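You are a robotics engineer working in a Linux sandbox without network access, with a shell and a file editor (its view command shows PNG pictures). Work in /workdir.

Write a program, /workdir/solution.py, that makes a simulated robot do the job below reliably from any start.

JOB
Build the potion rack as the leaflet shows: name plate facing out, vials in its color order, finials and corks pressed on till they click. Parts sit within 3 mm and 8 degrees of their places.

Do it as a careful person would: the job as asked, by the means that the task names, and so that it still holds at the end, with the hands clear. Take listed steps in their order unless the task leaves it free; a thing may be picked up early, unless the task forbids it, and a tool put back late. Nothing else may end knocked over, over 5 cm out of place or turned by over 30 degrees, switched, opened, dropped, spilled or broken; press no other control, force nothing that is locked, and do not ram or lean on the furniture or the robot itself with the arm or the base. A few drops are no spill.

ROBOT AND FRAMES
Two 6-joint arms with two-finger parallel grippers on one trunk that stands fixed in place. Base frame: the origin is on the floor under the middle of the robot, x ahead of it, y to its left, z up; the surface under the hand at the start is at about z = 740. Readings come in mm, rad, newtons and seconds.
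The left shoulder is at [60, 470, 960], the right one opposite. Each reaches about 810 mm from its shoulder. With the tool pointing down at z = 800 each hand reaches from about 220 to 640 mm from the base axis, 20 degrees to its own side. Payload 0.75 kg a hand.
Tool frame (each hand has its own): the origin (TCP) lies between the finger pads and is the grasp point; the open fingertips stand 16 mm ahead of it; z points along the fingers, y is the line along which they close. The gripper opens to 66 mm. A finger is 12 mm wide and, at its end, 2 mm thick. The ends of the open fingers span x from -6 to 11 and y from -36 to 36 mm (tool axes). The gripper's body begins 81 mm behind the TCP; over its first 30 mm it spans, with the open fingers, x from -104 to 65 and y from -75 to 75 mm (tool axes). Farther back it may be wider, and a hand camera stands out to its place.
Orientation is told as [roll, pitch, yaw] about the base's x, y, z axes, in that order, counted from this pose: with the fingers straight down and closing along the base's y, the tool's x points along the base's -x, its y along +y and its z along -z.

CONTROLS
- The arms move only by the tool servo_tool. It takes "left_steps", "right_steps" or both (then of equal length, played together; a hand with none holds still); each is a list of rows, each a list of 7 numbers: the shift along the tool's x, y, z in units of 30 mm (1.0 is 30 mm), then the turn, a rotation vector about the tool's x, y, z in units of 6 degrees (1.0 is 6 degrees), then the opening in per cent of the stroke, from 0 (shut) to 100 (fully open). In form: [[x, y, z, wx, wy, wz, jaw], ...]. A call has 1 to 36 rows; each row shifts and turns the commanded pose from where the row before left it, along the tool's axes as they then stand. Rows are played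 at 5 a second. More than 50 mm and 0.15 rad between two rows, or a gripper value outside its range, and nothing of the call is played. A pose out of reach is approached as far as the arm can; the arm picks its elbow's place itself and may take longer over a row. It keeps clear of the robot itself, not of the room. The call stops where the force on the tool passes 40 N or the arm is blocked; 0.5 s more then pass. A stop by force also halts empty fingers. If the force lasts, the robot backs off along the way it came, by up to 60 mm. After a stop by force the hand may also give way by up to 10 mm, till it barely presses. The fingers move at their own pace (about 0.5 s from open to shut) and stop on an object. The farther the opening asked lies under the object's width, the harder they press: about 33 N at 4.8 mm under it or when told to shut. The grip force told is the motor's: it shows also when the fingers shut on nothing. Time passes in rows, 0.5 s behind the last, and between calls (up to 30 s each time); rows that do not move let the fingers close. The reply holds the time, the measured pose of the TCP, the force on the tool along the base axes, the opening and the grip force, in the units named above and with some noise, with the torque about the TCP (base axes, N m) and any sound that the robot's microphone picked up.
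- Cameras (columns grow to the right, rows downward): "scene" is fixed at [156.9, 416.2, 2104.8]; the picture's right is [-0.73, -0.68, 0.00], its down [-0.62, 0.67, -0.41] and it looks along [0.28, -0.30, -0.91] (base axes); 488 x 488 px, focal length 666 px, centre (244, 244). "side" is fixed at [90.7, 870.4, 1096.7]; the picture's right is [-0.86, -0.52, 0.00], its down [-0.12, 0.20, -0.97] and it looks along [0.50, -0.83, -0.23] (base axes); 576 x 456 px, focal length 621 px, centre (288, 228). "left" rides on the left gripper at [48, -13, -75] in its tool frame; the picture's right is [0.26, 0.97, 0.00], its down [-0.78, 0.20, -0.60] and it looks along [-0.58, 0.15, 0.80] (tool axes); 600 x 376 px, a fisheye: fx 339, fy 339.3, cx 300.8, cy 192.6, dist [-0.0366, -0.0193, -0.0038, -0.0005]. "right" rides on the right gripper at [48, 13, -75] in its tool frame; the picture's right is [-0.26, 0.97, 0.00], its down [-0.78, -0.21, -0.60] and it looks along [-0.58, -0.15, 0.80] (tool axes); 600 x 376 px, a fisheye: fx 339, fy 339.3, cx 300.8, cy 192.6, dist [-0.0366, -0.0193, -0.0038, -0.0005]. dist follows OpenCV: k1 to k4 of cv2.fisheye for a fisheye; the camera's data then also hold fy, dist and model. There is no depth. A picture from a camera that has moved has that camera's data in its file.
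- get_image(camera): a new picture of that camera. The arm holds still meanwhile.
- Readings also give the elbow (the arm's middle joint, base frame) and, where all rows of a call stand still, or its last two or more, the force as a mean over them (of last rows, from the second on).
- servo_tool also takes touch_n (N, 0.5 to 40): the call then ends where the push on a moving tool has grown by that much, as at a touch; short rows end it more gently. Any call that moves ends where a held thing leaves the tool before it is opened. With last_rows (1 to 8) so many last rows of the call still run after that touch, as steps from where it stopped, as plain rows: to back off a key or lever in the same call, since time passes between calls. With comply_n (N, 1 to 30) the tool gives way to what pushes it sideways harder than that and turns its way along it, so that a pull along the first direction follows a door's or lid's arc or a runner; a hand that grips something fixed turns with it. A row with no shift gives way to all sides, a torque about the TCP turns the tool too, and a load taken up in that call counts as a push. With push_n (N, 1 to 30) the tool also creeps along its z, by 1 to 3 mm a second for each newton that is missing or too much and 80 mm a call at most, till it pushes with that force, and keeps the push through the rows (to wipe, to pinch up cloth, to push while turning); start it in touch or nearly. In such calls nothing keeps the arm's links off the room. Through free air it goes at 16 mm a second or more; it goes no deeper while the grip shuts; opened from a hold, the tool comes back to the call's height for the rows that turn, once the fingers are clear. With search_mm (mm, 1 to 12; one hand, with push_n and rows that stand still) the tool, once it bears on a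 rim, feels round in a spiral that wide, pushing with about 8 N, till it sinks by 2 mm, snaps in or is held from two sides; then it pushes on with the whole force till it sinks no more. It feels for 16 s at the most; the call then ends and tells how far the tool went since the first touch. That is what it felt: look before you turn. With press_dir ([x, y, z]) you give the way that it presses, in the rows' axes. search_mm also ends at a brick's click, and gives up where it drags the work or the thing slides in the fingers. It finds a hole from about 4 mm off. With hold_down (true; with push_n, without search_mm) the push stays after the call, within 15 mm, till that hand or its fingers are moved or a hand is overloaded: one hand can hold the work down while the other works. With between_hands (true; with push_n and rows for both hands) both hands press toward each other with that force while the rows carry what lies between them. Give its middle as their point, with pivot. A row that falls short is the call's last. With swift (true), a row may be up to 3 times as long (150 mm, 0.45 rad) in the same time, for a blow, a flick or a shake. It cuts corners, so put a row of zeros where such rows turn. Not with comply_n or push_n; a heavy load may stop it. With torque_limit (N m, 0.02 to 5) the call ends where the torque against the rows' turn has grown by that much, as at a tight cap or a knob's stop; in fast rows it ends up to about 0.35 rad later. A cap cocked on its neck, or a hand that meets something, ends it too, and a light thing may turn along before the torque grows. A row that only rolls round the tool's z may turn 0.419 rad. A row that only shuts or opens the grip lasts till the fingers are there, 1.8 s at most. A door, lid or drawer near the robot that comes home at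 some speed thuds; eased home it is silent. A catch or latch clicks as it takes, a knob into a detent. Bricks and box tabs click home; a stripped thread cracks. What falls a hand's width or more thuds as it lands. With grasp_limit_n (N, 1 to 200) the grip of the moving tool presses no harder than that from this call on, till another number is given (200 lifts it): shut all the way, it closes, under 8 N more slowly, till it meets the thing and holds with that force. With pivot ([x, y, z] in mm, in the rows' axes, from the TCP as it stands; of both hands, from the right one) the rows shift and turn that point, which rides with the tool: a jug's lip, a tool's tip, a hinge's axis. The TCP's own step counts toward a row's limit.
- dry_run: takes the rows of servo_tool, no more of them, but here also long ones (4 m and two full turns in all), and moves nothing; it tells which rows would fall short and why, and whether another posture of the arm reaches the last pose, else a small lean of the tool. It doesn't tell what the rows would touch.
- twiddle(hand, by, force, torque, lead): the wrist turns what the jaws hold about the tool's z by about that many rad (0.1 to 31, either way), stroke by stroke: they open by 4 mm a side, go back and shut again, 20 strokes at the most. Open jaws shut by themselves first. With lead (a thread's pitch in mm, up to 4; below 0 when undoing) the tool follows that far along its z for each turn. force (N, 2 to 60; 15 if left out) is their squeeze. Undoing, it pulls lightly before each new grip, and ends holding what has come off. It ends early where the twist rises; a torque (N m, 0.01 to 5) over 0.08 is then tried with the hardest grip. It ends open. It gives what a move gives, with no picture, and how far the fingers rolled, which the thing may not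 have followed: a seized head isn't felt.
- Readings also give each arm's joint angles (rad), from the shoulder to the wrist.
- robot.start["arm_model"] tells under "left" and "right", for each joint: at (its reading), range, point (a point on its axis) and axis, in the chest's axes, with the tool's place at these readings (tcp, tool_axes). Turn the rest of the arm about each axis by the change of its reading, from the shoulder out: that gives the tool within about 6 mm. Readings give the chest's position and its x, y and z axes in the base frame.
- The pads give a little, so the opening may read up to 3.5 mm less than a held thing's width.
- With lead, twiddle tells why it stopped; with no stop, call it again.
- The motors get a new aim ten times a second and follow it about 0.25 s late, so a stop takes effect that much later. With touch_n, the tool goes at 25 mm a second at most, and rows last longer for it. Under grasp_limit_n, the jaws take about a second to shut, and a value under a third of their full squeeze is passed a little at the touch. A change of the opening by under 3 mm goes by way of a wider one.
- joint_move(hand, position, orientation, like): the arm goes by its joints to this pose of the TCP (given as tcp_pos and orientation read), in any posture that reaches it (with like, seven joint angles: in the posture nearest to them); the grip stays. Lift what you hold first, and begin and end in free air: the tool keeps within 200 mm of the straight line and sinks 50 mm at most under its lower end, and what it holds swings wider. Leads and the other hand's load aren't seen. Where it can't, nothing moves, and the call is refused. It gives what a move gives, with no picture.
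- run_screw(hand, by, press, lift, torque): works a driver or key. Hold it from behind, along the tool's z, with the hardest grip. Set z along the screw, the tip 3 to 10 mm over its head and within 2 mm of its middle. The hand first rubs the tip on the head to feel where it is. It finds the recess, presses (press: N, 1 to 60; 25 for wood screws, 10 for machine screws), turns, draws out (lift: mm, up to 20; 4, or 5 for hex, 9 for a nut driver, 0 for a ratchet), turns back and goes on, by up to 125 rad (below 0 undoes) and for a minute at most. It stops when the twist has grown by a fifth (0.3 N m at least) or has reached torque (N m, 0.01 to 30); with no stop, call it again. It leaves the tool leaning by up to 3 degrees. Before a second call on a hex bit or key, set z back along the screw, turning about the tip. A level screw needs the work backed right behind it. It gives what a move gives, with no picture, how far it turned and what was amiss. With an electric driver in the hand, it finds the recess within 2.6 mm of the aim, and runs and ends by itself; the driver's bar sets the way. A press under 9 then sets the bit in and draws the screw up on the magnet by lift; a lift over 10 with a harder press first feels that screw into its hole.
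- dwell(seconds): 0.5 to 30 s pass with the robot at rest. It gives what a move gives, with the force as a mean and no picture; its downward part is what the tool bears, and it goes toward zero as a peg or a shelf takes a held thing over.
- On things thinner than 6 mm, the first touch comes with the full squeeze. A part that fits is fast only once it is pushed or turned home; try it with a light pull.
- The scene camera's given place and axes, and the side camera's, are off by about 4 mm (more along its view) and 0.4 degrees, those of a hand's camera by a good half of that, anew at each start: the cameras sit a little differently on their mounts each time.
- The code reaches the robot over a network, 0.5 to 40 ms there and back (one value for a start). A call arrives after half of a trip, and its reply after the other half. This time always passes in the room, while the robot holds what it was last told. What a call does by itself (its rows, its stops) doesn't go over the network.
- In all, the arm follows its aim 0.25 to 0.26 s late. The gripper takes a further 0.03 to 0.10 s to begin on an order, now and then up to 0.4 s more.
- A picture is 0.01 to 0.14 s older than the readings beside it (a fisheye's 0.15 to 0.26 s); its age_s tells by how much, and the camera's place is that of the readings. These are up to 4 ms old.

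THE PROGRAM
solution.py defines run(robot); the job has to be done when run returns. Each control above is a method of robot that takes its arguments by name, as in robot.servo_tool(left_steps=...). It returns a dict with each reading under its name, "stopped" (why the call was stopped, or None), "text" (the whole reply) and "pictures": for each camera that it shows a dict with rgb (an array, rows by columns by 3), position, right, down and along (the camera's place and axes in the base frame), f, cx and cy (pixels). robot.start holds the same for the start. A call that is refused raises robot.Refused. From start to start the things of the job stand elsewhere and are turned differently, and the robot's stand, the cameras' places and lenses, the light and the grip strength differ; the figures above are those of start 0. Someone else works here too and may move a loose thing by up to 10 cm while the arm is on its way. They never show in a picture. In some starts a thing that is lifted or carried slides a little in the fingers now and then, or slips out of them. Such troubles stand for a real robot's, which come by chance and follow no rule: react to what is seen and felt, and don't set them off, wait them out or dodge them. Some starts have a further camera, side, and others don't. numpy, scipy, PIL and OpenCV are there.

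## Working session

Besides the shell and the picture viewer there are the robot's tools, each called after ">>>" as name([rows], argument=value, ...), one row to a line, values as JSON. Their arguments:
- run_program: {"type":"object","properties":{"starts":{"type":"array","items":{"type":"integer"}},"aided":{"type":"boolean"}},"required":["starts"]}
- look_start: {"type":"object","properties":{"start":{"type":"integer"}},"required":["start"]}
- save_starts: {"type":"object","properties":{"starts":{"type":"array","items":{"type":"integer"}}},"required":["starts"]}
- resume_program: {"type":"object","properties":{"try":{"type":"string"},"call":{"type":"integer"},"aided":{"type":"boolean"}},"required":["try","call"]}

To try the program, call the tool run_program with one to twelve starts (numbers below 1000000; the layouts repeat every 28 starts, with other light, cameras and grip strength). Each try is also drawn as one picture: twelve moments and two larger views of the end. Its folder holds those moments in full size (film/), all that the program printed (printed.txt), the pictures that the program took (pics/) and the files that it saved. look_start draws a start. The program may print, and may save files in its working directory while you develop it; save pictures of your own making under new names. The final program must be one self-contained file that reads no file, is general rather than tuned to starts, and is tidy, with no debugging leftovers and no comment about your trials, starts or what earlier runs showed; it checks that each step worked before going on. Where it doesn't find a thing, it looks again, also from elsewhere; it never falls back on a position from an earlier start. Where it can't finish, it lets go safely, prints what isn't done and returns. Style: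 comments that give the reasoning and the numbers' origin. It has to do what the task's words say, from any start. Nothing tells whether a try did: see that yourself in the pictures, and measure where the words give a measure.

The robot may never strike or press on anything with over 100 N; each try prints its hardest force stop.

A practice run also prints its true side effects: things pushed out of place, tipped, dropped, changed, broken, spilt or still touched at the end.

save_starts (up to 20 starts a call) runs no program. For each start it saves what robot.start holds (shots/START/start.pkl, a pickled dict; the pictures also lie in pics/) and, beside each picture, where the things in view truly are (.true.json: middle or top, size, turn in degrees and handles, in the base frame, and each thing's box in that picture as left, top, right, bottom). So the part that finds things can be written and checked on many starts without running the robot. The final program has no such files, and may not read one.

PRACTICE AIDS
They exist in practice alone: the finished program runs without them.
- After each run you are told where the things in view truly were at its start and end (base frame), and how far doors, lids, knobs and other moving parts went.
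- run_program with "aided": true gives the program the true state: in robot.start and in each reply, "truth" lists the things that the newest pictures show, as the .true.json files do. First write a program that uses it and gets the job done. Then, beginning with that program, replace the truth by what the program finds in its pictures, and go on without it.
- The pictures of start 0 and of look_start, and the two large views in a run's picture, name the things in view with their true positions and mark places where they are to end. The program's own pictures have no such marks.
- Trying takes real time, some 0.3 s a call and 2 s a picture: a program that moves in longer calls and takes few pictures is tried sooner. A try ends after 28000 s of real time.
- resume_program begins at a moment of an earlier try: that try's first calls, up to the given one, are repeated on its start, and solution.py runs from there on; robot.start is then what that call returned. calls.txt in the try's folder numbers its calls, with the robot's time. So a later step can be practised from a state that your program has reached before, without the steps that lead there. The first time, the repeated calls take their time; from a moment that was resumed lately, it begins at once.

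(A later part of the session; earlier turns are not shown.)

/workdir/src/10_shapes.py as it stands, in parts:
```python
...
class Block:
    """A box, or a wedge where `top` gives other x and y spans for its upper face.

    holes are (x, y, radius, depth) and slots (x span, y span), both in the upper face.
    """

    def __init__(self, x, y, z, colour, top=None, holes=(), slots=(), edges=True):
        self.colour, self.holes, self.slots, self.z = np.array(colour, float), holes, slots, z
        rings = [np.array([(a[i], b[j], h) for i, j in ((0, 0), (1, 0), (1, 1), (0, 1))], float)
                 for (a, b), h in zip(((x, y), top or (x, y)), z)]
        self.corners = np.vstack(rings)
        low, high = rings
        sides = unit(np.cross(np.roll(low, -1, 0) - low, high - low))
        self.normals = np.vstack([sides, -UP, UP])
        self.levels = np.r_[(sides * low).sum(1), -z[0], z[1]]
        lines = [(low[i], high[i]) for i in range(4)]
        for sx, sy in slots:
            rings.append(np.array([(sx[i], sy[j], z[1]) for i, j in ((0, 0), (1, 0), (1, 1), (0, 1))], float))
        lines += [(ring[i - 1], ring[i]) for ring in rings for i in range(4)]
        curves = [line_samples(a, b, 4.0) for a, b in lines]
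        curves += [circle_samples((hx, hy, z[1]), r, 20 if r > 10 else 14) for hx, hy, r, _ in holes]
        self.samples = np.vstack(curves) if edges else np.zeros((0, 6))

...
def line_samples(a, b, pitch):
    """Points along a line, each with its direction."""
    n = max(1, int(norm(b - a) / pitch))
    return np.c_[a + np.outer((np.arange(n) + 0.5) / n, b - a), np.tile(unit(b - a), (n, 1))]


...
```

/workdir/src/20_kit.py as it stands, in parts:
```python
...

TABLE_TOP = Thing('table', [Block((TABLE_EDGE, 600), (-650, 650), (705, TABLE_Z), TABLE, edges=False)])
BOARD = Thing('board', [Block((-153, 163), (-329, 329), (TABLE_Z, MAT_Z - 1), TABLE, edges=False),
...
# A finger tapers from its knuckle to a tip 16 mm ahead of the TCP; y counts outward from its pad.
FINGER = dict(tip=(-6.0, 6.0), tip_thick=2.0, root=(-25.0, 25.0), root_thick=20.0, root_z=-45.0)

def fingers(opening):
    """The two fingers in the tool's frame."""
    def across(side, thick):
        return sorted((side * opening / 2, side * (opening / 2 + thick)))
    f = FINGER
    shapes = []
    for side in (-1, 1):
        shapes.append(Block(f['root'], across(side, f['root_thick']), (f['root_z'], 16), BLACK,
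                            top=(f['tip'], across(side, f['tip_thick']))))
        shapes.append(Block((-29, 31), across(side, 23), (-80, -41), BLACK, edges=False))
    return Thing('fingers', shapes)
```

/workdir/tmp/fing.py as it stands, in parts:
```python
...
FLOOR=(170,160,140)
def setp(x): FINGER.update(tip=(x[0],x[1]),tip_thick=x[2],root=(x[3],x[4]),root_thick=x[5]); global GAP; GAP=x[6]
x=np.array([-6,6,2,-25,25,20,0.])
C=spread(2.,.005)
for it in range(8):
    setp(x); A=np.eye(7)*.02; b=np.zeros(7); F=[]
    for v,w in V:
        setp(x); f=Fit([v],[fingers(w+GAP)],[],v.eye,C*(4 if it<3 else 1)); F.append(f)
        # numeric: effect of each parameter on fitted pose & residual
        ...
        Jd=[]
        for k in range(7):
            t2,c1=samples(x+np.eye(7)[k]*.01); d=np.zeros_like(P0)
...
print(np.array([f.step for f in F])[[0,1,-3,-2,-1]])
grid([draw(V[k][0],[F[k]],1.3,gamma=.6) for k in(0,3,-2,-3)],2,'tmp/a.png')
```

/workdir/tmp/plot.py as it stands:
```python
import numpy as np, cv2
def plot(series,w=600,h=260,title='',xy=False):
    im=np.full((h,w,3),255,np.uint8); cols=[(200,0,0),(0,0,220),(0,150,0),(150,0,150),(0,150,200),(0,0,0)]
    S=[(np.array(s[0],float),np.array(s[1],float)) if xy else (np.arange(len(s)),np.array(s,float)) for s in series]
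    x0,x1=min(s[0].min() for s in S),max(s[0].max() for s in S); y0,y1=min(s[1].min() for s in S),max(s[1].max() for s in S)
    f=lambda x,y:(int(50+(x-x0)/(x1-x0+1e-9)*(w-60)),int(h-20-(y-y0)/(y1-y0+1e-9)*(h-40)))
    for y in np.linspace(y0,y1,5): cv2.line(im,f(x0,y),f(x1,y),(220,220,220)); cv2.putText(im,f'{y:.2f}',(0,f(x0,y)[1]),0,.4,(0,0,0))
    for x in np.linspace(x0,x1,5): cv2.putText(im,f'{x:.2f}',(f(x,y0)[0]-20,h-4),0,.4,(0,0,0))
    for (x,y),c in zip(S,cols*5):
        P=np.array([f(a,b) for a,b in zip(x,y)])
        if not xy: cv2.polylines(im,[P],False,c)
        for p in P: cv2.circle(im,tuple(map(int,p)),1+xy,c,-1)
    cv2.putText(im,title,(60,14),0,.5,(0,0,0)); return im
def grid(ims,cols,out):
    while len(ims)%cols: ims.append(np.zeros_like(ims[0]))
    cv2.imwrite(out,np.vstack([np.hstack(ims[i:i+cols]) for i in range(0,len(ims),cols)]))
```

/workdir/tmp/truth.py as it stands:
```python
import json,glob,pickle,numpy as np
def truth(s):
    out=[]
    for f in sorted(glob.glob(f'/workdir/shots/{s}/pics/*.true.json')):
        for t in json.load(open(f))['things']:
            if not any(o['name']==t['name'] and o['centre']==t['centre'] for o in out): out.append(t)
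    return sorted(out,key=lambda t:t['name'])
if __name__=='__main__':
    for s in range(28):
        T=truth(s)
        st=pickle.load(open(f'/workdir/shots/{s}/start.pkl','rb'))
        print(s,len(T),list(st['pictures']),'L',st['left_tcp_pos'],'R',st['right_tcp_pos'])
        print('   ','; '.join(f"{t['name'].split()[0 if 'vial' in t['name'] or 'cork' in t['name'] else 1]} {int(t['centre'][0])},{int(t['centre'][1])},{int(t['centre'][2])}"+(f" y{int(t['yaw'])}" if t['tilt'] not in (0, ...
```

View /workdir/tmp/a.png

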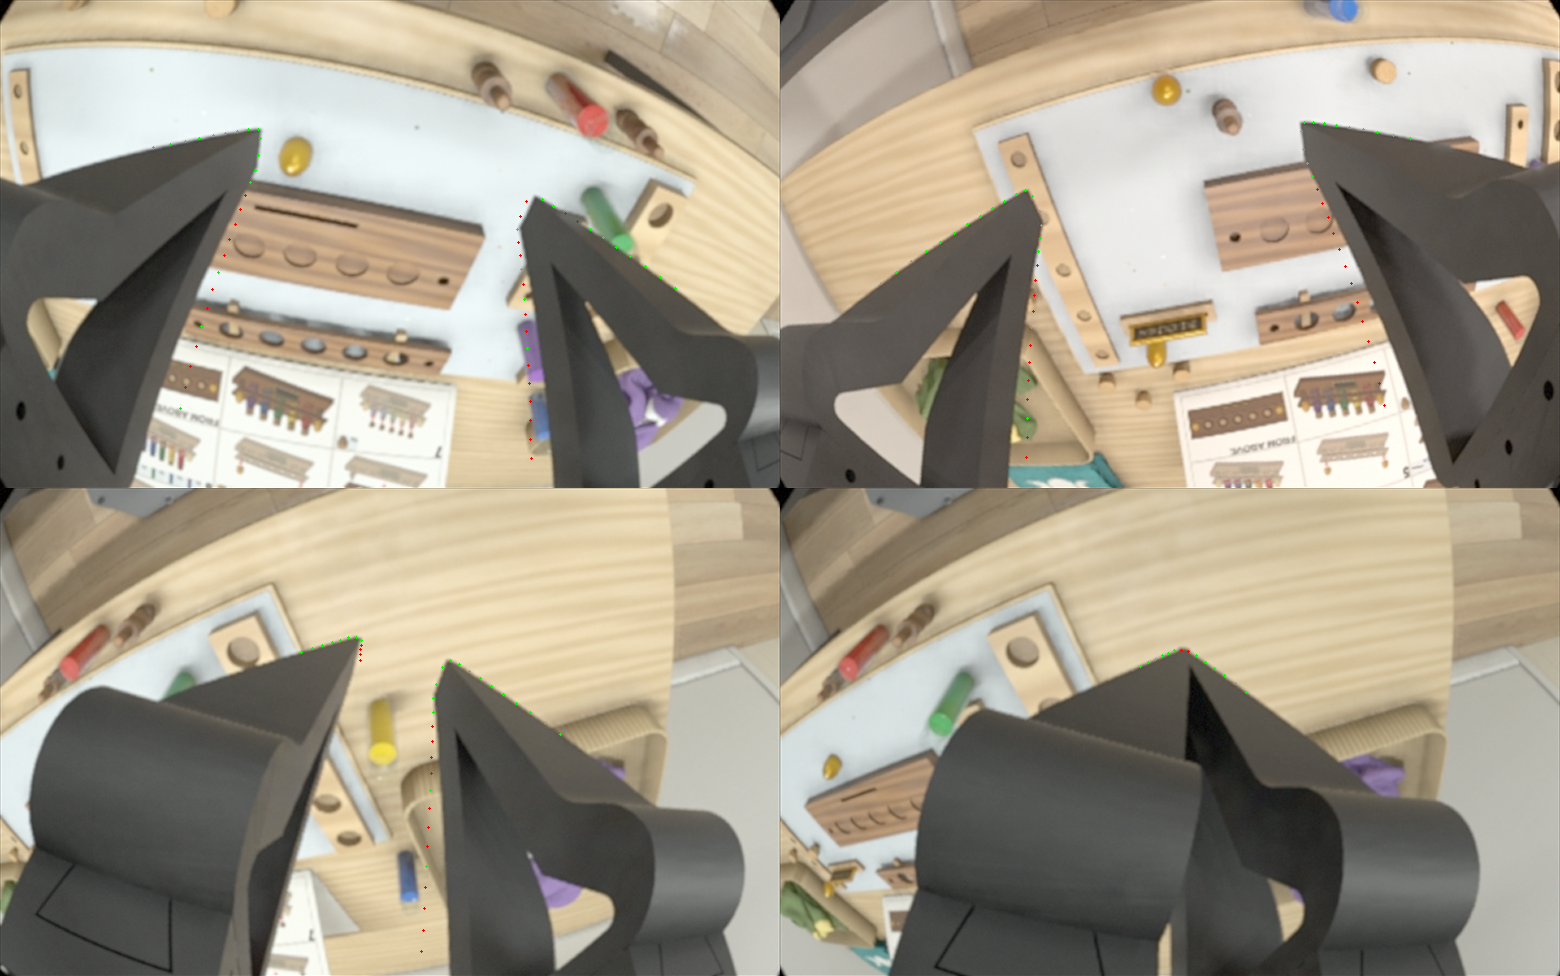

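```bash
cd /workdir; python3 - <<'E'
s=open('src/20_kit.py').read()
s=s.replace("root_z=-45.0)","root_z=-45.0, root_gap=3.0)").replace("def across(side, thick):\n        return sorted((side * opening / 2,","def across(side, thick, gap=0):\n        return sorted((side * (opening / 2 + gap),").replace("across(side, f['root_thick'])","across(side, f['root_thick'], f['root_gap'])").replace("across(side, 23)","across(side, 25, 4)")
open('src/20_kit.py','w').write(s)
s=open('tmp/fing.py').read()
s=s.replace("root_thick=x[5])","root_thick=x[5],root_gap=x[7])").replace("[-6,6,2,-25,25,20,0.]","[-.6,8.4,2,-21,24,24,0.,3]").replace("eye(7)","eye(8)").replace("zeros(7)","zeros(8)").replace("range(7)","range(8)").replace("(4 if it<3 else 1)","1").replace("1.3,gamma","1,gamma")
open('tmp/fing.py','w').write(s)
s=open('src/10_shapes.py').read()
s=s.replace("slots=(), edges=True):","slots=(), pitch=4.0):").replace("line_samples(a, b, 4.0) for a, b in lines]","line_samples(a, b, pitch) for a, b in lines if pitch]").replace("np.vstack(curves) if edges else","np.vstack(curves) if curves else").replace("both in the upper face.\n","both in the upper face.\n    pitch is the distance between edge samples, or None where the edges are not to be matched.\n")
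open('src/10_shapes.py','w').write(s)
s=open('src/20_kit.py').read()
s=s.replace("edges=False","pitch=None").replace("across(side, f['tip_thick']))))","across(side, f['tip_thick'])), pitch=1.0))")
open('src/20_kit.py','w').write(s)
E
OMP_NUM_THREADS=1 python3 tmp/fing.py
```

```text
[ -1.3    8.08   1.79 -20.57  22.35  23.78  -0.11   3.21] 0.5965976134976132 [-1.61  0.41 -0.79] [2.54 1.44 2.  ]
[ -1.5    8.22   2.04 -21.4   21.67  24.9   -0.14   4.16] 0.7138917218020215 [-0.38  0.33 -0.79] [2.07 1.41 2.15]
[ -1.77   8.14   2.21 -22.68  21.18  26.32   0.04   4.97] 0.8563761305611135 [ 0.14  0.5  -0.58] [2.19 1.22 2.31]
[ -1.92   8.09   2.27 -23.71  20.78  27.74   0.13   5.55] 0.9281497244276639 [ 0.16  0.34 -0.31] [2.24 1.33 2.38]
[ -2.02   8.05   2.34 -24.19  20.53  28.58   0.15   5.83] 0.9333847479678902 [ 0.11  0.36 -0.27] [2.27 1.37 2.36]
[ -2.09   8.02   2.43 -24.34  20.4   29.01   0.16   5.92] 0.9384325825434493 [ 0.09  0.37 -0.28] [2.29 1.42 2.33]
[ -2.15   8.     2.51 -24.35  20.33  29.21   0.18   5.95] 0.935942152588052 [ 0.08  0.37 -0.32] [2.29 1.44 2.32]
[ -2.2    7.99   2.57 -24.34  20.28  29.31   0.19   5.95] 0.9348928873875065 [ 0.08  0.37 -0.33] [2.3  1.45 2.32]
[[-0.37  2.31 -2.26 -0.    0.   -0.  ]
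 [ 3.55  2.1  -1.35  0.    0.   -0.  ]
 [-0.96  2.48 -0.71 -0.   -0.   -0.  ]
 [ 0.7   1.75 -3.17  0.   -0.   -0.  ]
 [ 0.02  1.95 -1.9   0.    0.   -0.  ]]
```

View /workdir/tmp/a.png

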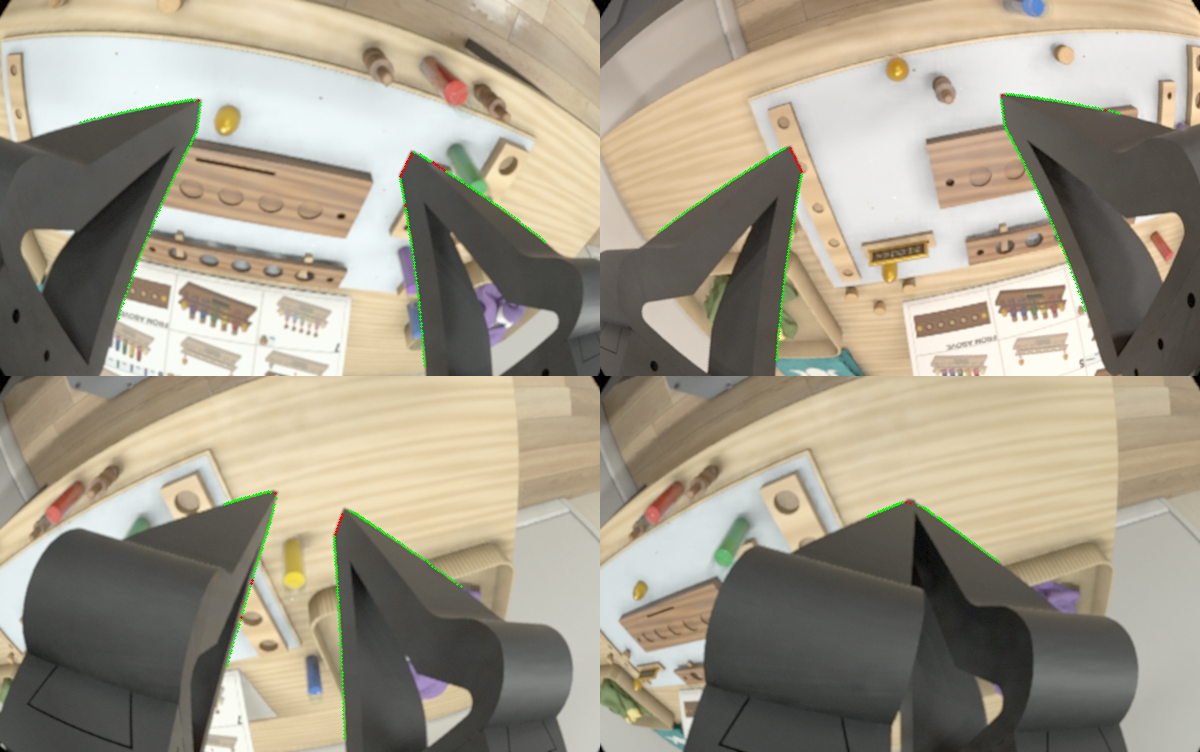

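```bash
cd /workdir; ls; wc -l src/* dev/* tmp/*.py; cat src/00_head.py src/10_shapes.py
```

```text
dev
pics
runs
shots
solution.py
src
start0
tmp
   94 src/00_head.py
  161 src/10_shapes.py
   59 src/20_kit.py
  173 src/30_vision.py
   39 dev/base0.py
   14 dev/kin0.py
  130 dev/track0.py
   26 tmp/ba.py
   36 tmp/fing.py
   13 tmp/geo.py
   18 tmp/lib.py
   16 tmp/mont.py
   16 tmp/plot.py
    9 tmp/t1.py
   12 tmp/t2.py
   32 tmp/t3.py
   15 tmp/t4.py
   15 tmp/t5.py
   13 tmp/truth.py
  891 total
"""Build the potion rack: name plate, posts, rail, finials, vials, corks.

All lengths are mm and all angles rad, unless a name or a comment says degrees.
"World" is the frame of the work board: its origin lies under the middle of the rack base's
row of holes, x points away from the robot, y to its left, and z is the height over the floor.
"""
import copy
import itertools

import cv2
import numpy as np
from scipy.spatial.transform import Rotation

DEG = np.pi / 180
UP = np.array([0.0, 0.0, 1.0])


# ---------------------------------------------------------------------------------------------
# Poses, as 4 x 4 matrices
# ---------------------------------------------------------------------------------------------

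def norm(v):
    return np.linalg.norm(v, axis=-1)


def unit(v):
    v = np.asarray(v, float)
    return v / (norm(v)[..., None] + 1e-12)


def angle_between(a, b):
    return float(np.arccos(np.clip(unit(a) @ unit(b), -1, 1)))


def wrap(a):
    return (a + np.pi) % (2 * np.pi) - np.pi


def rot_y(a):
    c, s = np.cos(a), np.sin(a)
    return np.array([[c, 0, s], [0, 1, 0], [-s, 0, c]])


def rot_z(a):
    c, s = np.cos(a), np.sin(a)
    return np.array([[c, -s, 0], [s, c, 0], [0, 0, 1]])


def rot(vector):
    return cv2.Rodrigues(np.array(vector, float))[0]


def rot_vector(R):
    return Rotation.from_matrix(R).as_rotvec()


def pose(position=(0, 0, 0), R=np.eye(3)):
    T = np.eye(4)
    T[:3, :3], T[:3, 3] = R, position
    return T


def inverse(T):
    return pose(-T[:3, :3].T @ T[:3, 3], T[:3, :3].T)


def apply(T, points):
    return np.asarray(points, float) @ T[:3, :3].T + T[:3, 3]


def shifted(T, by):
    return pose(T[:3, 3] + by, T[:3, :3])


def motion(step, pivot):
    """The rigid motion that turns by step[3:] about the pivot and then shifts by step[:3]."""
    R = rot(step[3:])
    return pose(pivot + step[:3] - R @ pivot, R)


def difference(A, B):
    """Shift and rotation vector that take pose B to pose A."""
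    return np.r_[A[:3, 3] - B[:3, 3], rot_vector(A[:3, :3] @ B[:3, :3].T)]


def turn_onto(a, b):
    """The smallest rotation that takes direction a to direction b."""
    axis = np.cross(a, b)
    return rot(unit(axis if norm(axis) > 1e-9 else np.cross(a, (0.3, 0.9, 0.1))) * angle_between(a, b))


def spread(shift, turn):
    """Covariance of a pose from its standard deviations along and about x, y, z."""
    return np.diag(np.r_[np.broadcast_to(shift, 3), np.broadcast_to(turn, 3)] ** 2 + 1e-10)


# ---------------------------------------------------------------------------------------------
# Shapes. Each can be hit by rays, list its edges and tell a point's distance, in its own frame.
# ---------------------------------------------------------------------------------------------

class Block:
    """A box, or a wedge where `top` gives other x and y spans for its upper face.

    holes are (x, y, radius, depth) and slots (x span, y span), both in the upper face.
    pitch is the distance between edge samples, or None where the edges are not to be matched.
    """

    def __init__(self, x, y, z, colour, top=None, holes=(), slots=(), pitch=4.0):
        self.colour, self.holes, self.slots, self.z = np.array(colour, float), holes, slots, z
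        rings = [np.array([(a[i], b[j], h) for i, j in ((0, 0), (1, 0), (1, 1), (0, 1))], float)
                 for (a, b), h in zip(((x, y), top or (x, y)), z)]
        self.corners = np.vstack(rings)
        low, high = rings
        sides = unit(np.cross(np.roll(low, -1, 0) - low, high - low))
        self.normals = np.vstack([sides, -UP, UP])
        self.levels = np.r_[(sides * low).sum(1), -z[0], z[1]]
        lines = [(low[i], high[i]) for i in range(4)]
        for sx, sy in slots:
            rings.append(np.array([(sx[i], sy[j], z[1]) for i, j in ((0, 0), (1, 0), (1, 1), (0, 1))], float))
        lines += [(ring[i - 1], ring[i]) for ring in rings for i in range(4)]
        curves = [line_samples(a, b, pitch) for a, b in lines if pitch]
        curves += [circle_samples((hx, hy, z[1]), r, 20 if r > 10 else 14) for hx, hy, r, _ in holes]
        self.samples = np.vstack(curves) if curves else np.zeros((0, 6))

    def edges(self, eye):
        return self.samples

    def hit(self, eye, rays, up):
        slope = rays @ self.normals.T
        t = (self.levels - self.normals @ eye) / np.where(abs(slope) < 1e-9, 1e-9, slope)
        entry = np.where(slope < 0, t, -np.inf)
        face, near = entry.argmax(1), entry.max(1)
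        found = (near > 0) & (near < np.where(slope > 0, t, np.inf).min(1))
        light = shade(self.normals @ up)[face]
        at = eye[:2] + np.where(found, near, 0)[:, None] * rays[:, :2]
        drift = rays[:, :2] / np.maximum(-rays[:, 2:], 1e-3)
        for x, y, radius, depth in self.holes:
            inside = (face == 5) & (norm(at - (x, y)) < radius)
            floor = inside & (norm(at + depth * drift - (x, y)) < radius)
            light = np.where(floor, 0.85 if depth < 4 else 0.5, np.where(inside, 0.4, light))
            if depth >= self.z[1] - self.z[0]:
                found &= ~floor
        for x, y in self.slots:
            inside = (face == 5) & (at[:, 0] > x[0]) & (at[:, 0] < x[1]) & (at[:, 1] > y[0]) & (at[:, 1] < y[1])
            light = np.where(inside, 0.3, light)
        return np.where(found, near, np.inf), light[:, None] * self.colour

    def distance(self, points):
        out = points @ self.normals.T - self.levels
        return norm(np.maximum(out, 0)) + np.minimum(out.max(-1), 0)


class Lathe:
    """A turned solid about z, from its profile of (z, radius) pairs, bottom to top."""

    def __init__(self, profile, colour):
        self.colour = np.array(colour, float)
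        self.profile = np.array([(profile[0][0], 0), *profile, (profile[-1][0], 0)], float)
        z, r = self.profile.T
        self.corners = np.array(list(itertools.product((-r.max(), r.max()), (-r.max(), r.max()), (z[0], z[-1]))))
        self.rims = np.vstack([circle_samples((0, 0, h), radius, int(8 + 2 * radius))
                               for h, radius in profile if radius > 1])
        self.z0, self.r0, self.dz, self.dr = z[:-1], r[:-1], np.diff(z), np.diff(r)

    def edges(self, eye):
        """The rims, and on each cone the two lines along which the line of sight grazes it."""
        curves = [self.rims]
        for z, r, dz, dr in zip(self.z0, self.r0, self.dz, self.dr):
            graze = (r + dr / dz * (eye[2] - z)) / (norm(eye[:2]) + 1e-9) if dz > 0 else 1
            if abs(graze) < 1:
                for a in np.arctan2(eye[1], eye[0]) + np.arccos(graze) * np.array([-1, 1]):
                    out = np.array([np.cos(a), np.sin(a), 0])
                    curves.append(line_samples(out * r + UP * z, out * (r + dr) + UP * (z + dz), 1.5))
        return np.vstack(curves)

    def hit(self, eye, rays, up):
        # Each piece of the profile is taken as a cone: ray and cone meet at the roots of a quadratic.
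        dz = np.maximum(self.dz, 1e-3)
        k = self.dr / dz
        radius, growth = self.r0 + k * (eye[2] - self.z0), rays[:, 2:] * k
        a = (rays[:, :2] ** 2).sum(1)[:, None] - growth ** 2
        b = (rays[:, :2] @ eye[:2])[:, None] - radius * growth
        square = b * b - a * (eye[:2] @ eye[:2] - radius ** 2)
        t = (-b - np.sqrt(np.maximum(square, 0))) / np.where(abs(a) < 1e-12, 1e-12, a)
        along = (eye[2] + t * rays[:, 2:] - self.z0) / dz
        t = np.where((square > 0) & (t > 0) & (along >= 0) & (along <= 1), t, np.inf)
        piece, near = t.argmin(1), t.min(1)
        outward = unit(eye[:2] + np.minimum(near, 1e4)[:, None] * rays[:, :2])
        normals = unit(np.c_[outward, -k[piece]])
        return near, shade(normals @ up)[:, None] * self.colour

    def distance(self, points):
        z, r = points[..., 2:] - self.z0, norm(points[..., :2])[..., None] - self.r0
        along = np.clip((z * self.dz + r * self.dr) / (self.dz ** 2 + self.dr ** 2 + 1e-9), 0, 1)
        gap = np.hypot(z - along * self.dz, r - along * self.dr).min(-1)
        inside = norm(points[..., :2]) < np.interp(points[..., 2], *self.profile.T, left=0, right=0)
        return np.where(inside, -gap, gap)


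def shade(upness):
    """The light comes from above: upright faces show a good half of a level face's brightness."""
    return np.clip(0.58 + 0.42 * upness, 0.4, 1)


def line_samples(a, b, pitch):
    """Points along a line, each with its direction."""
    n = max(1, int(norm(b - a) / pitch))
    return np.c_[a + np.outer((np.arange(n) + 0.5) / n, b - a), np.tile(unit(b - a), (n, 1))]


def circle_samples(centre, radius, n):
    a = np.arange(n) * 2 * np.pi / n
    return np.c_[centre + radius * np.c_[np.cos(a), np.sin(a), 0 * a], -np.sin(a), np.cos(a), 0 * a]


class Thing:
    """Shapes at a pose T. `looks` is what the cameras see of it, where that differs (glass)."""

    def __init__(self, kind, shapes, T=np.eye(4), looks=None):
        self.kind, self.shapes, self.T = kind, shapes, T
        self.looks = shapes if looks is None else looks
        corners = np.vstack([s.corners for s in shapes])
        self.middle = (corners.min(0) + corners.max(0)) / 2
        self.radius = norm(corners - self.middle).max()

    @property
    def centre(self):
        return apply(self.T, self.middle)

    @property
    def axis(self):
        return self.T[:3, 2]

    def at(self, T):
        other = copy.copy(self)
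        other.T = T
        return other

    def distance(self, points):
        local = apply(inverse(self.T), points)
        return np.min([s.distance(local) for s in self.shapes], 0)


def trace(things, eye, rays):
    """For each ray: how far it gets, the colour that it meets and the index of that thing."""
    depth, which = np.full(len(rays), np.inf), np.full(len(rays), -1)
    colour = np.tile(np.array(FLOOR, float), (len(rays), 1))
    for index, thing in enumerate(things):
        towards = thing.centre - eye
        near = np.nonzero(norm(towards - (rays @ towards)[:, None] * rays) < thing.radius)[0]
        for shape in thing.looks if len(near) else ():
            t, c = shape.hit(apply(inverse(thing.T), eye), rays[near] @ thing.T[:3, :3], thing.T[2, :3])
            first = t < depth[near]
            depth[near[first]], colour[near[first]], which[near[first]] = t[first], c[first], index
    return depth, colour, which
```

```bash
cd /workdir; cat src/20_kit.py src/30_vision.py tmp/lib.py
```

```text
# ---------------------------------------------------------------------------------------------
# The kit. Sizes and colours are measured from pictures of it; colours are RGB, lit from above.
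# ---------------------------------------------------------------------------------------------

MAT, TABLE, FLOOR = (190, 203, 205), (195, 162, 108), (130, 100, 70)
WALNUT, PINE, BRASS, CORK, BLACK = (150, 100, 68), (215, 172, 118), (190, 135, 25), (185, 130, 82), (45, 45, 45)
POTIONS = dict(red=(200, 45, 45), yellow=(220, 185, 30), green=(50, 160, 70),
               blue=(45, 95, 200), purple=(135, 65, 180))

TABLE_Z, MAT_Z, BASE_Z = 740.0, 751.0, 769.0
TABLE_EDGE = -204.0
SEAT_Y = 43.0 * np.array([2, 1, 0, -1, -2])     # the leaflet's order, red to purple, runs left to right
POST_Y = np.array([122.0, -122.0])
SLOT_X = -40.0


def bar(x, y, top, colour, **cuts):
    return Thing('fixture', [Block(x, y, (MAT_Z, top), colour, **cuts)])


TABLE_TOP = Thing('table', [Block((TABLE_EDGE, 600), (-650, 650), (705, TABLE_Z), TABLE, pitch=None)])
BOARD = Thing('board', [Block((-153, 163), (-329, 329), (TABLE_Z, MAT_Z - 1), TABLE, pitch=None),
                        Block((-150.3, 160.6), (-326.1, 326.1), (MAT_Z - 1, MAT_Z), MAT)])
BASE = bar((-53, 35), (-140, 140), BASE_Z, WALNUT, slots=[((SLOT_X - 2.9, SLOT_X + 2.9), (-40.5, 40.5))],
           holes=[(0, y, 13.7, 3) for y in SEAT_Y] + [(0, y, 5.2, 10) for y in POST_Y])
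HOLDERS = [bar((90.3, 150.3), (105.2, 114.8), 761, PINE), bar((90.3, 150.3), (-64.8, -55.2), 761, PINE),
           bar((78.3, 102.2), (-255, -155), 759, PINE),
           bar((-135, 145), (-305.3, -275.3), 758.7, PINE, holes=[(5 + 60 * i, -290.3, 7.7, 4) for i in range(-2, 3)]),
           bar((-140, 150), (268, 312), 767, PINE, holes=[(5 + 60 * i, 290, 14, 13) for i in range(-2, 3)]),
           bar((-85, 25), (195, 225), 764, PINE, holes=[(x, 210, 5.6, 10) for x in (5, -65)])]
FIXTURES = [TABLE_TOP, BOARD, BASE, *HOLDERS]

RAIL = Thing('rail', [Block((-22, 22), (-140, 140), (0, 8), WALNUT,
                            holes=[(0, y, 13.7, 8) for y in SEAT_Y] + [(0, y, 5.2, 8) for y in POST_Y])],
             pose((120, 25, 761)))
PLATE = Thing('plate', [Block((-2.5, 2.5), (-40, 40), (0, 34), BRASS)], pose((90, -205, 754)))
POST = Thing('post', [Lathe([(0, 4.5), (10, 4.5), (10, 10), (46, 10), (46, 4.5), (66, 4.5)], (120, 75, 48))])
FINIAL = Thing('finial', [Lathe([(0, 10), (8, 12), (18, 10.5), (26, 6.5), (31, 1)], BRASS)])
STOPPER = Thing('cork', [Lathe([(0, 7.5), (12, 7.5), (12, 10.5), (24, 10.5)], CORK)])
VIALS = {name: Thing(name, [Lathe([(0, 13), (88, 13)], MAT)], looks=[Lathe([(2, 11.5), (68, 11.5)], colour)])
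         for name, colour in POTIONS.items()}

# A finger tapers from its knuckle to a tip 16 mm ahead of the TCP; y counts outward from its pad.
FINGER = dict(tip=(-6.0, 6.0), tip_thick=2.0, root=(-25.0, 25.0), root_thick=20.0, root_z=-45.0, root_gap=3.0)


def fingers(opening):
    """The two fingers in the tool's frame."""
    def across(side, thick, gap=0):
        return sorted((side * (opening / 2 + gap), side * (opening / 2 + thick)))
    f = FINGER
    shapes = []
    for side in (-1, 1):
        shapes.append(Block(f['root'], across(side, f['root_thick'], f['root_gap']), (f['root_z'], 16), BLACK,
                            top=(f['tip'], across(side, f['tip_thick'])), pitch=1.0))
        shapes.append(Block((-29, 31), across(side, 25, 4), (-80, -41), BLACK, pitch=None))
    return Thing('fingers', shapes)


# ---------------------------------------------------------------------------------------------
# Pictures, and fitting known shapes to their edges
# ---------------------------------------------------------------------------------------------

class View:
    """A picture with its lens; T is the camera's pose (x right, y down, z along the view)."""

    def __init__(self, picture, gain=1.0):
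        self.rgb = (picture['rgb'] * np.asarray(gain)).astype(np.float32)
        u, _, vt = np.linalg.svd(np.array([picture['right'], picture['down'], picture['along']], float).T)
        self.T = pose(picture['position'], u @ vt)
        self.focal = np.array([picture['f'], picture.get('fy', picture['f'])])
        self.middle = np.array([picture['cx'], picture['cy']]) - 0.5     # to array indices
        self.size = np.array(self.rgb.shape[1::-1])
        self.angles = np.linspace(0, 1.35, 2000)                         # off the axis, past any corner
        self.radii = np.tan(self.angles)
        if picture.get('model') == 'fisheye':
            self.radii = self.angles * np.polyval([*picture['dist'][::-1], 1], self.angles ** 2)
        self.own = []       # the hand's own fingers and load, which hide things

    @property
    def eye(self):
        return self.T[:3, 3]

    def moved(self, M):
        other = copy.copy(self)
        other.T, other.own = M @ self.T, [t.at(M @ t.T) for t in self.own]
        return other

    def project(self, points):
        c = apply(inverse(self.T), points)
        r = norm(c[..., :2]) + 1e-9
        scale = np.interp(np.arctan2(r, c[..., 2]), self.angles, self.radii) / r
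        return c[..., :2] * scale[..., None] * self.focal + self.middle

    def rays(self, pixels):
        m = (pixels - self.middle) / self.focal
        r = norm(m) + 1e-9
        a = np.interp(r, self.radii, self.angles)
        return np.concatenate([m * (np.sin(a) / r)[..., None], np.cos(a)[..., None]], -1) @ self.T[:3, :3].T

    def inside(self, pixels, border=3):
        return ((pixels > border) & (pixels < self.size - 1 - border)).all(-1)

    def sample(self, pixels, image=None):
        flat = pixels.reshape(len(pixels), -1, 2).astype(np.float32)
        out = cv2.remap(self.rgb if image is None else image, flat, None, cv2.INTER_LINEAR,
                        borderMode=cv2.BORDER_REPLICATE)
        return out.reshape(*pixels.shape[:-1], -1)


def probe(view, movers, scenery, pivot, reach):
    """Look across each visible edge of the movers for the change of colour that belongs there.

    Returns for each edge point: how it moves (px) with the movers' shift and turn, and how well
    the picture fits (about 1 for a full edge) at every half pixel up to `reach` to both sides.
    """
    samples = []
    for thing in movers:
        for shape in thing.looks:
            s = shape.edges(apply(inverse(thing.T), view.eye))
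            samples.append(np.c_[apply(thing.T, s[:, :3]), s[:, 3:] @ thing.T[:3, :3].T])
    samples = np.vstack(samples)
    samples = samples[view.inside(view.project(samples[:, :3]))]
    things = [*movers, *scenery, *view.own]
    sight = samples[:, :3] - view.eye
    samples = samples[trace(things, view.eye, unit(sight))[0] > norm(sight) - 2]
    points, pixels = samples[:, :3], view.project(samples[:, :3])
    # Samples that crowd into the same two pixels would count the same evidence again.
    first = np.unique(np.rint(pixels / 2) @ (1, 1000), return_index=True)[1]
    points, pixels = points[first], pixels[first]
    along = unit(view.project(points + 0.1 * samples[first, 3:]) - pixels)
    across = np.c_[-along[:, 1], along[:, 0]]
    sides = pixels + np.array([-2.2, -0.3, 0.3, 2.2])[:, None, None] * across
    colours = trace(things, view.eye, view.rays(sides.reshape(-1, 2)))[1].reshape(4, -1, 3)
    step = colours[2] - colours[1]
    # Keep edges that are strong and stand alone: the lens blurs two within 2 px into one.
    keep = (norm(step) > 25) & (np.maximum(norm(colours[0] - colours[1]), norm(colours[2] - colours[3]))
                                < 0.4 * norm(step))
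    points, pixels, along, across, step = (a[keep] for a in (points, pixels, along, across, step))
    offsets = np.arange(-reach - 1, reach + 1.1, 0.5)
    if not keep.any():
        return np.zeros((0, 6)), np.zeros((0, len(offsets) - 4)), np.zeros(0), pixels
    path = pixels[:, None] + offsets[:, None] * across[:, None]
    seen = sum(view.sample(path + side * along[:, None]) for side in (-1.2, 0, 1.2)) / 3
    change = seen[:, 4:] - seen[:, :-4]
    match = np.einsum('ijk,ik->ij', change, unit(step))
    match *= np.clip((match / (norm(change) + 2) - 0.4) * 5, 0, 1) * view.inside(path[:, 2:-2], 1)
    # The blur leaves about half of a step within 2 px; shadows dim both sides alike.
    light = np.clip(seen.mean((1, 2)) / colours[1:3, keep].mean((0, 2)), 0.4, 1)
    match /= (0.5 * np.minimum(norm(step), 110) * light)[:, None]
    gradient = np.stack([((view.project(points + 0.05 * e) - pixels) * across).sum(1) / 0.05 for e in np.eye(3)], 1)
    # Edges show 0.18 px inside their darker side.
    bias = -0.18 * np.sign(step.sum(1))
    return np.c_[gradient, np.cross(points - pivot, gradient)], match, bias, pixels


class Fit:
    """The motion of the movers that best explains the edges in the views.

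    cov is how far they may be off, as shift and turn about the pivot. Afterwards M is the motion,
    share the part of the edge points that were found, and info what the edges tell of the pose.
    """

    def __init__(self, views, movers, scenery, pivot, cov):
        self.views, self.movers, self.scenery, self.pivot = views, movers, scenery, np.asarray(pivot, float)
        self.cov, self.prior = cov, np.linalg.inv(cov)
        self.step, self.info, self.share, self.count = np.zeros(6), np.zeros((6, 6)), 0.0, 0
        slopes = self.look(1)[0]
        if len(slopes) < 6:
            return
        doubt = np.percentile(np.sqrt(((slopes @ cov) * slopes).sum(1)), 80)
        reach = 2.5 * doubt
        while reach > 4:
            self.search(int(min(reach, 70)) + 2, reach / (2.5 * doubt))
            reach = min(reach, 70) / 3
        for window in (2.0, 1.2, 1.0):
            self.refine(window)

    @property
    def M(self):
        return motion(self.step, self.pivot)

    def look(self, reach):
        moved = [t.at(self.M @ t.T) for t in self.movers]
        found = [probe(v, moved, self.scenery, self.pivot + self.step[:3], reach) for v in self.views]
        return [np.concatenate(column) for column in zip(*found)]

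    def search(self, reach, scale):
        """A random search that narrows round its best poses, on ever less blurred matches."""
        slopes, match = self.look(reach)[:2]
        if len(slopes) < 6:
            return
        rng = np.random.default_rng(0)
        some = rng.permutation(len(slopes))[:350]
        slopes, match = slopes[some].astype(np.float32), np.minimum(match[some], 0.7).astype(np.float32)
        root = np.linalg.cholesky(self.cov).T * scale
        trials = np.vstack([np.zeros(6), rng.standard_normal((int(60 * reach), 6)) @ root])
        for blur in np.maximum(reach / np.array([5, 8, 13, 20]), 1):
            soft = cv2.GaussianBlur(cv2.dilate(match, np.ones((1, int(blur) | 1), np.uint8)), (0, 1), blur)
            soft[:, [0, -1]] = 0
            index = np.clip(2 * (trials.astype(np.float32) @ slopes.T + reach) + 0.5, 0, soft.shape[1] - 1)
            total = trials + self.step
            score = (soft[np.arange(len(soft)), index.astype(int)].sum(1)
                     - 0.002 * len(soft) * ((total @ self.prior) * total).sum(1))
            best = trials[np.argsort(-score)[:30]]
            noise = rng.standard_normal((600, 30)) @ (best - best.mean(0)) / 9 + rng.standard_normal((600, 6)) @ root / 20
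            trials = np.vstack([best, best[rng.integers(0, 30, 600)] + noise])
        self.step = self.step + trials[0]

    def refine(self, window):
        """Least squares on the nearest strong edge of each point, with strays weighted down."""
        slopes, match, bias, self.pixels = self.look(5)
        if len(slopes) < 6:
            self.share = self.count = 0
            return
        offsets = np.arange(-4.5, 4.6, 0.5)
        left, mid, right = match[:, :-2], match[:, 1:-1], match[:, 2:]
        peaks = np.where((mid >= left) & (mid > right) & (mid > 0.15), np.minimum(mid, 1), 0)
        i, j = np.arange(len(mid)), (peaks * np.exp(-0.5 * (offsets / (1.5 * window)) ** 2)).argmax(1)
        bend = np.minimum(left[i, j] - 2 * mid[i, j] + right[i, j], -1e-6)
        gap = offsets[j] + np.clip(0.25 * (left[i, j] - right[i, j]) / bend, -0.5, 0.5) - bias
        change = np.zeros(6)
        for _ in range(6):
            # Neighbouring points err alike, so each counts as if it were good to 1 px only.
            weight = np.minimum(2 * peaks[i, j], 1) / (1 + ((gap - slopes @ change) / window) ** 2) ** 2
            self.info = slopes.T @ (weight[:, None] * slopes)
            change = np.linalg.solve(self.info + self.prior, slopes.T @ (weight * gap) - self.prior @ self.step)
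        self.step = self.step + change
        self.found = (peaks[i, j] > 0) & (abs(gap - slopes @ change) < 1.2)
        self.count, self.share = int(self.found.sum()), float(self.found.mean())
import glob,pickle,sys,time,json
for _f in sorted(glob.glob('/workdir/src/*.py')): exec(compile(open(_f).read(),_f,'exec'))
np.set_printoptions(precision=2,suppress=True,linewidth=200)
sys.path.append('/workdir/tmp')
from plot import plot,grid
from truth import truth
def start(s): return pickle.load(open(f'/workdir/shots/{s}/start.pkl','rb'))
def origin(s): r=[t for t in truth(s%28) if t['name']=='rack rail'][0]['centre']; return np.array([r[0]-120,r[1]-25,0.])
def read_pose(r,h): return pose(r[h+'_tcp_pos'],Rotation.from_euler('xyz',r[h+'_orientation']).as_matrix()@np.diag([-1.,1,-1]))
def draw(v,fits=(),sc=1,box=None,gamma=1,text=None):
    x0,y0,x1,y1=box or (0,0,*v.size)
    M=np.array([[sc,0,(0.5-x0)*sc-.5],[0,sc,(0.5-y0)*sc-.5]],np.float32)
    im=cv2.warpAffine((255*(np.clip(v.rgb,0,255)/255)**gamma).astype(np.uint8),M,(int((x1-x0)*sc),int((y1-y0)*sc)),flags=cv2.INTER_CUBIC)
    for f in fits:
        if hasattr(f,'found'):
            for q,g in zip(f.pixels,f.found): cv2.circle(im,tuple(np.rint((q+.5-(x0,y0))*sc-.5).astype(int)),1,(0,255,0) if g else(255,0,0),-1)
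    if text: cv2.putText(im,text,(3,14),0,.45,(0,0,0),3);cv2.putText(im,text,(3,14),0,.45,(255,255,0))
    return im[...,::-1].copy()
```

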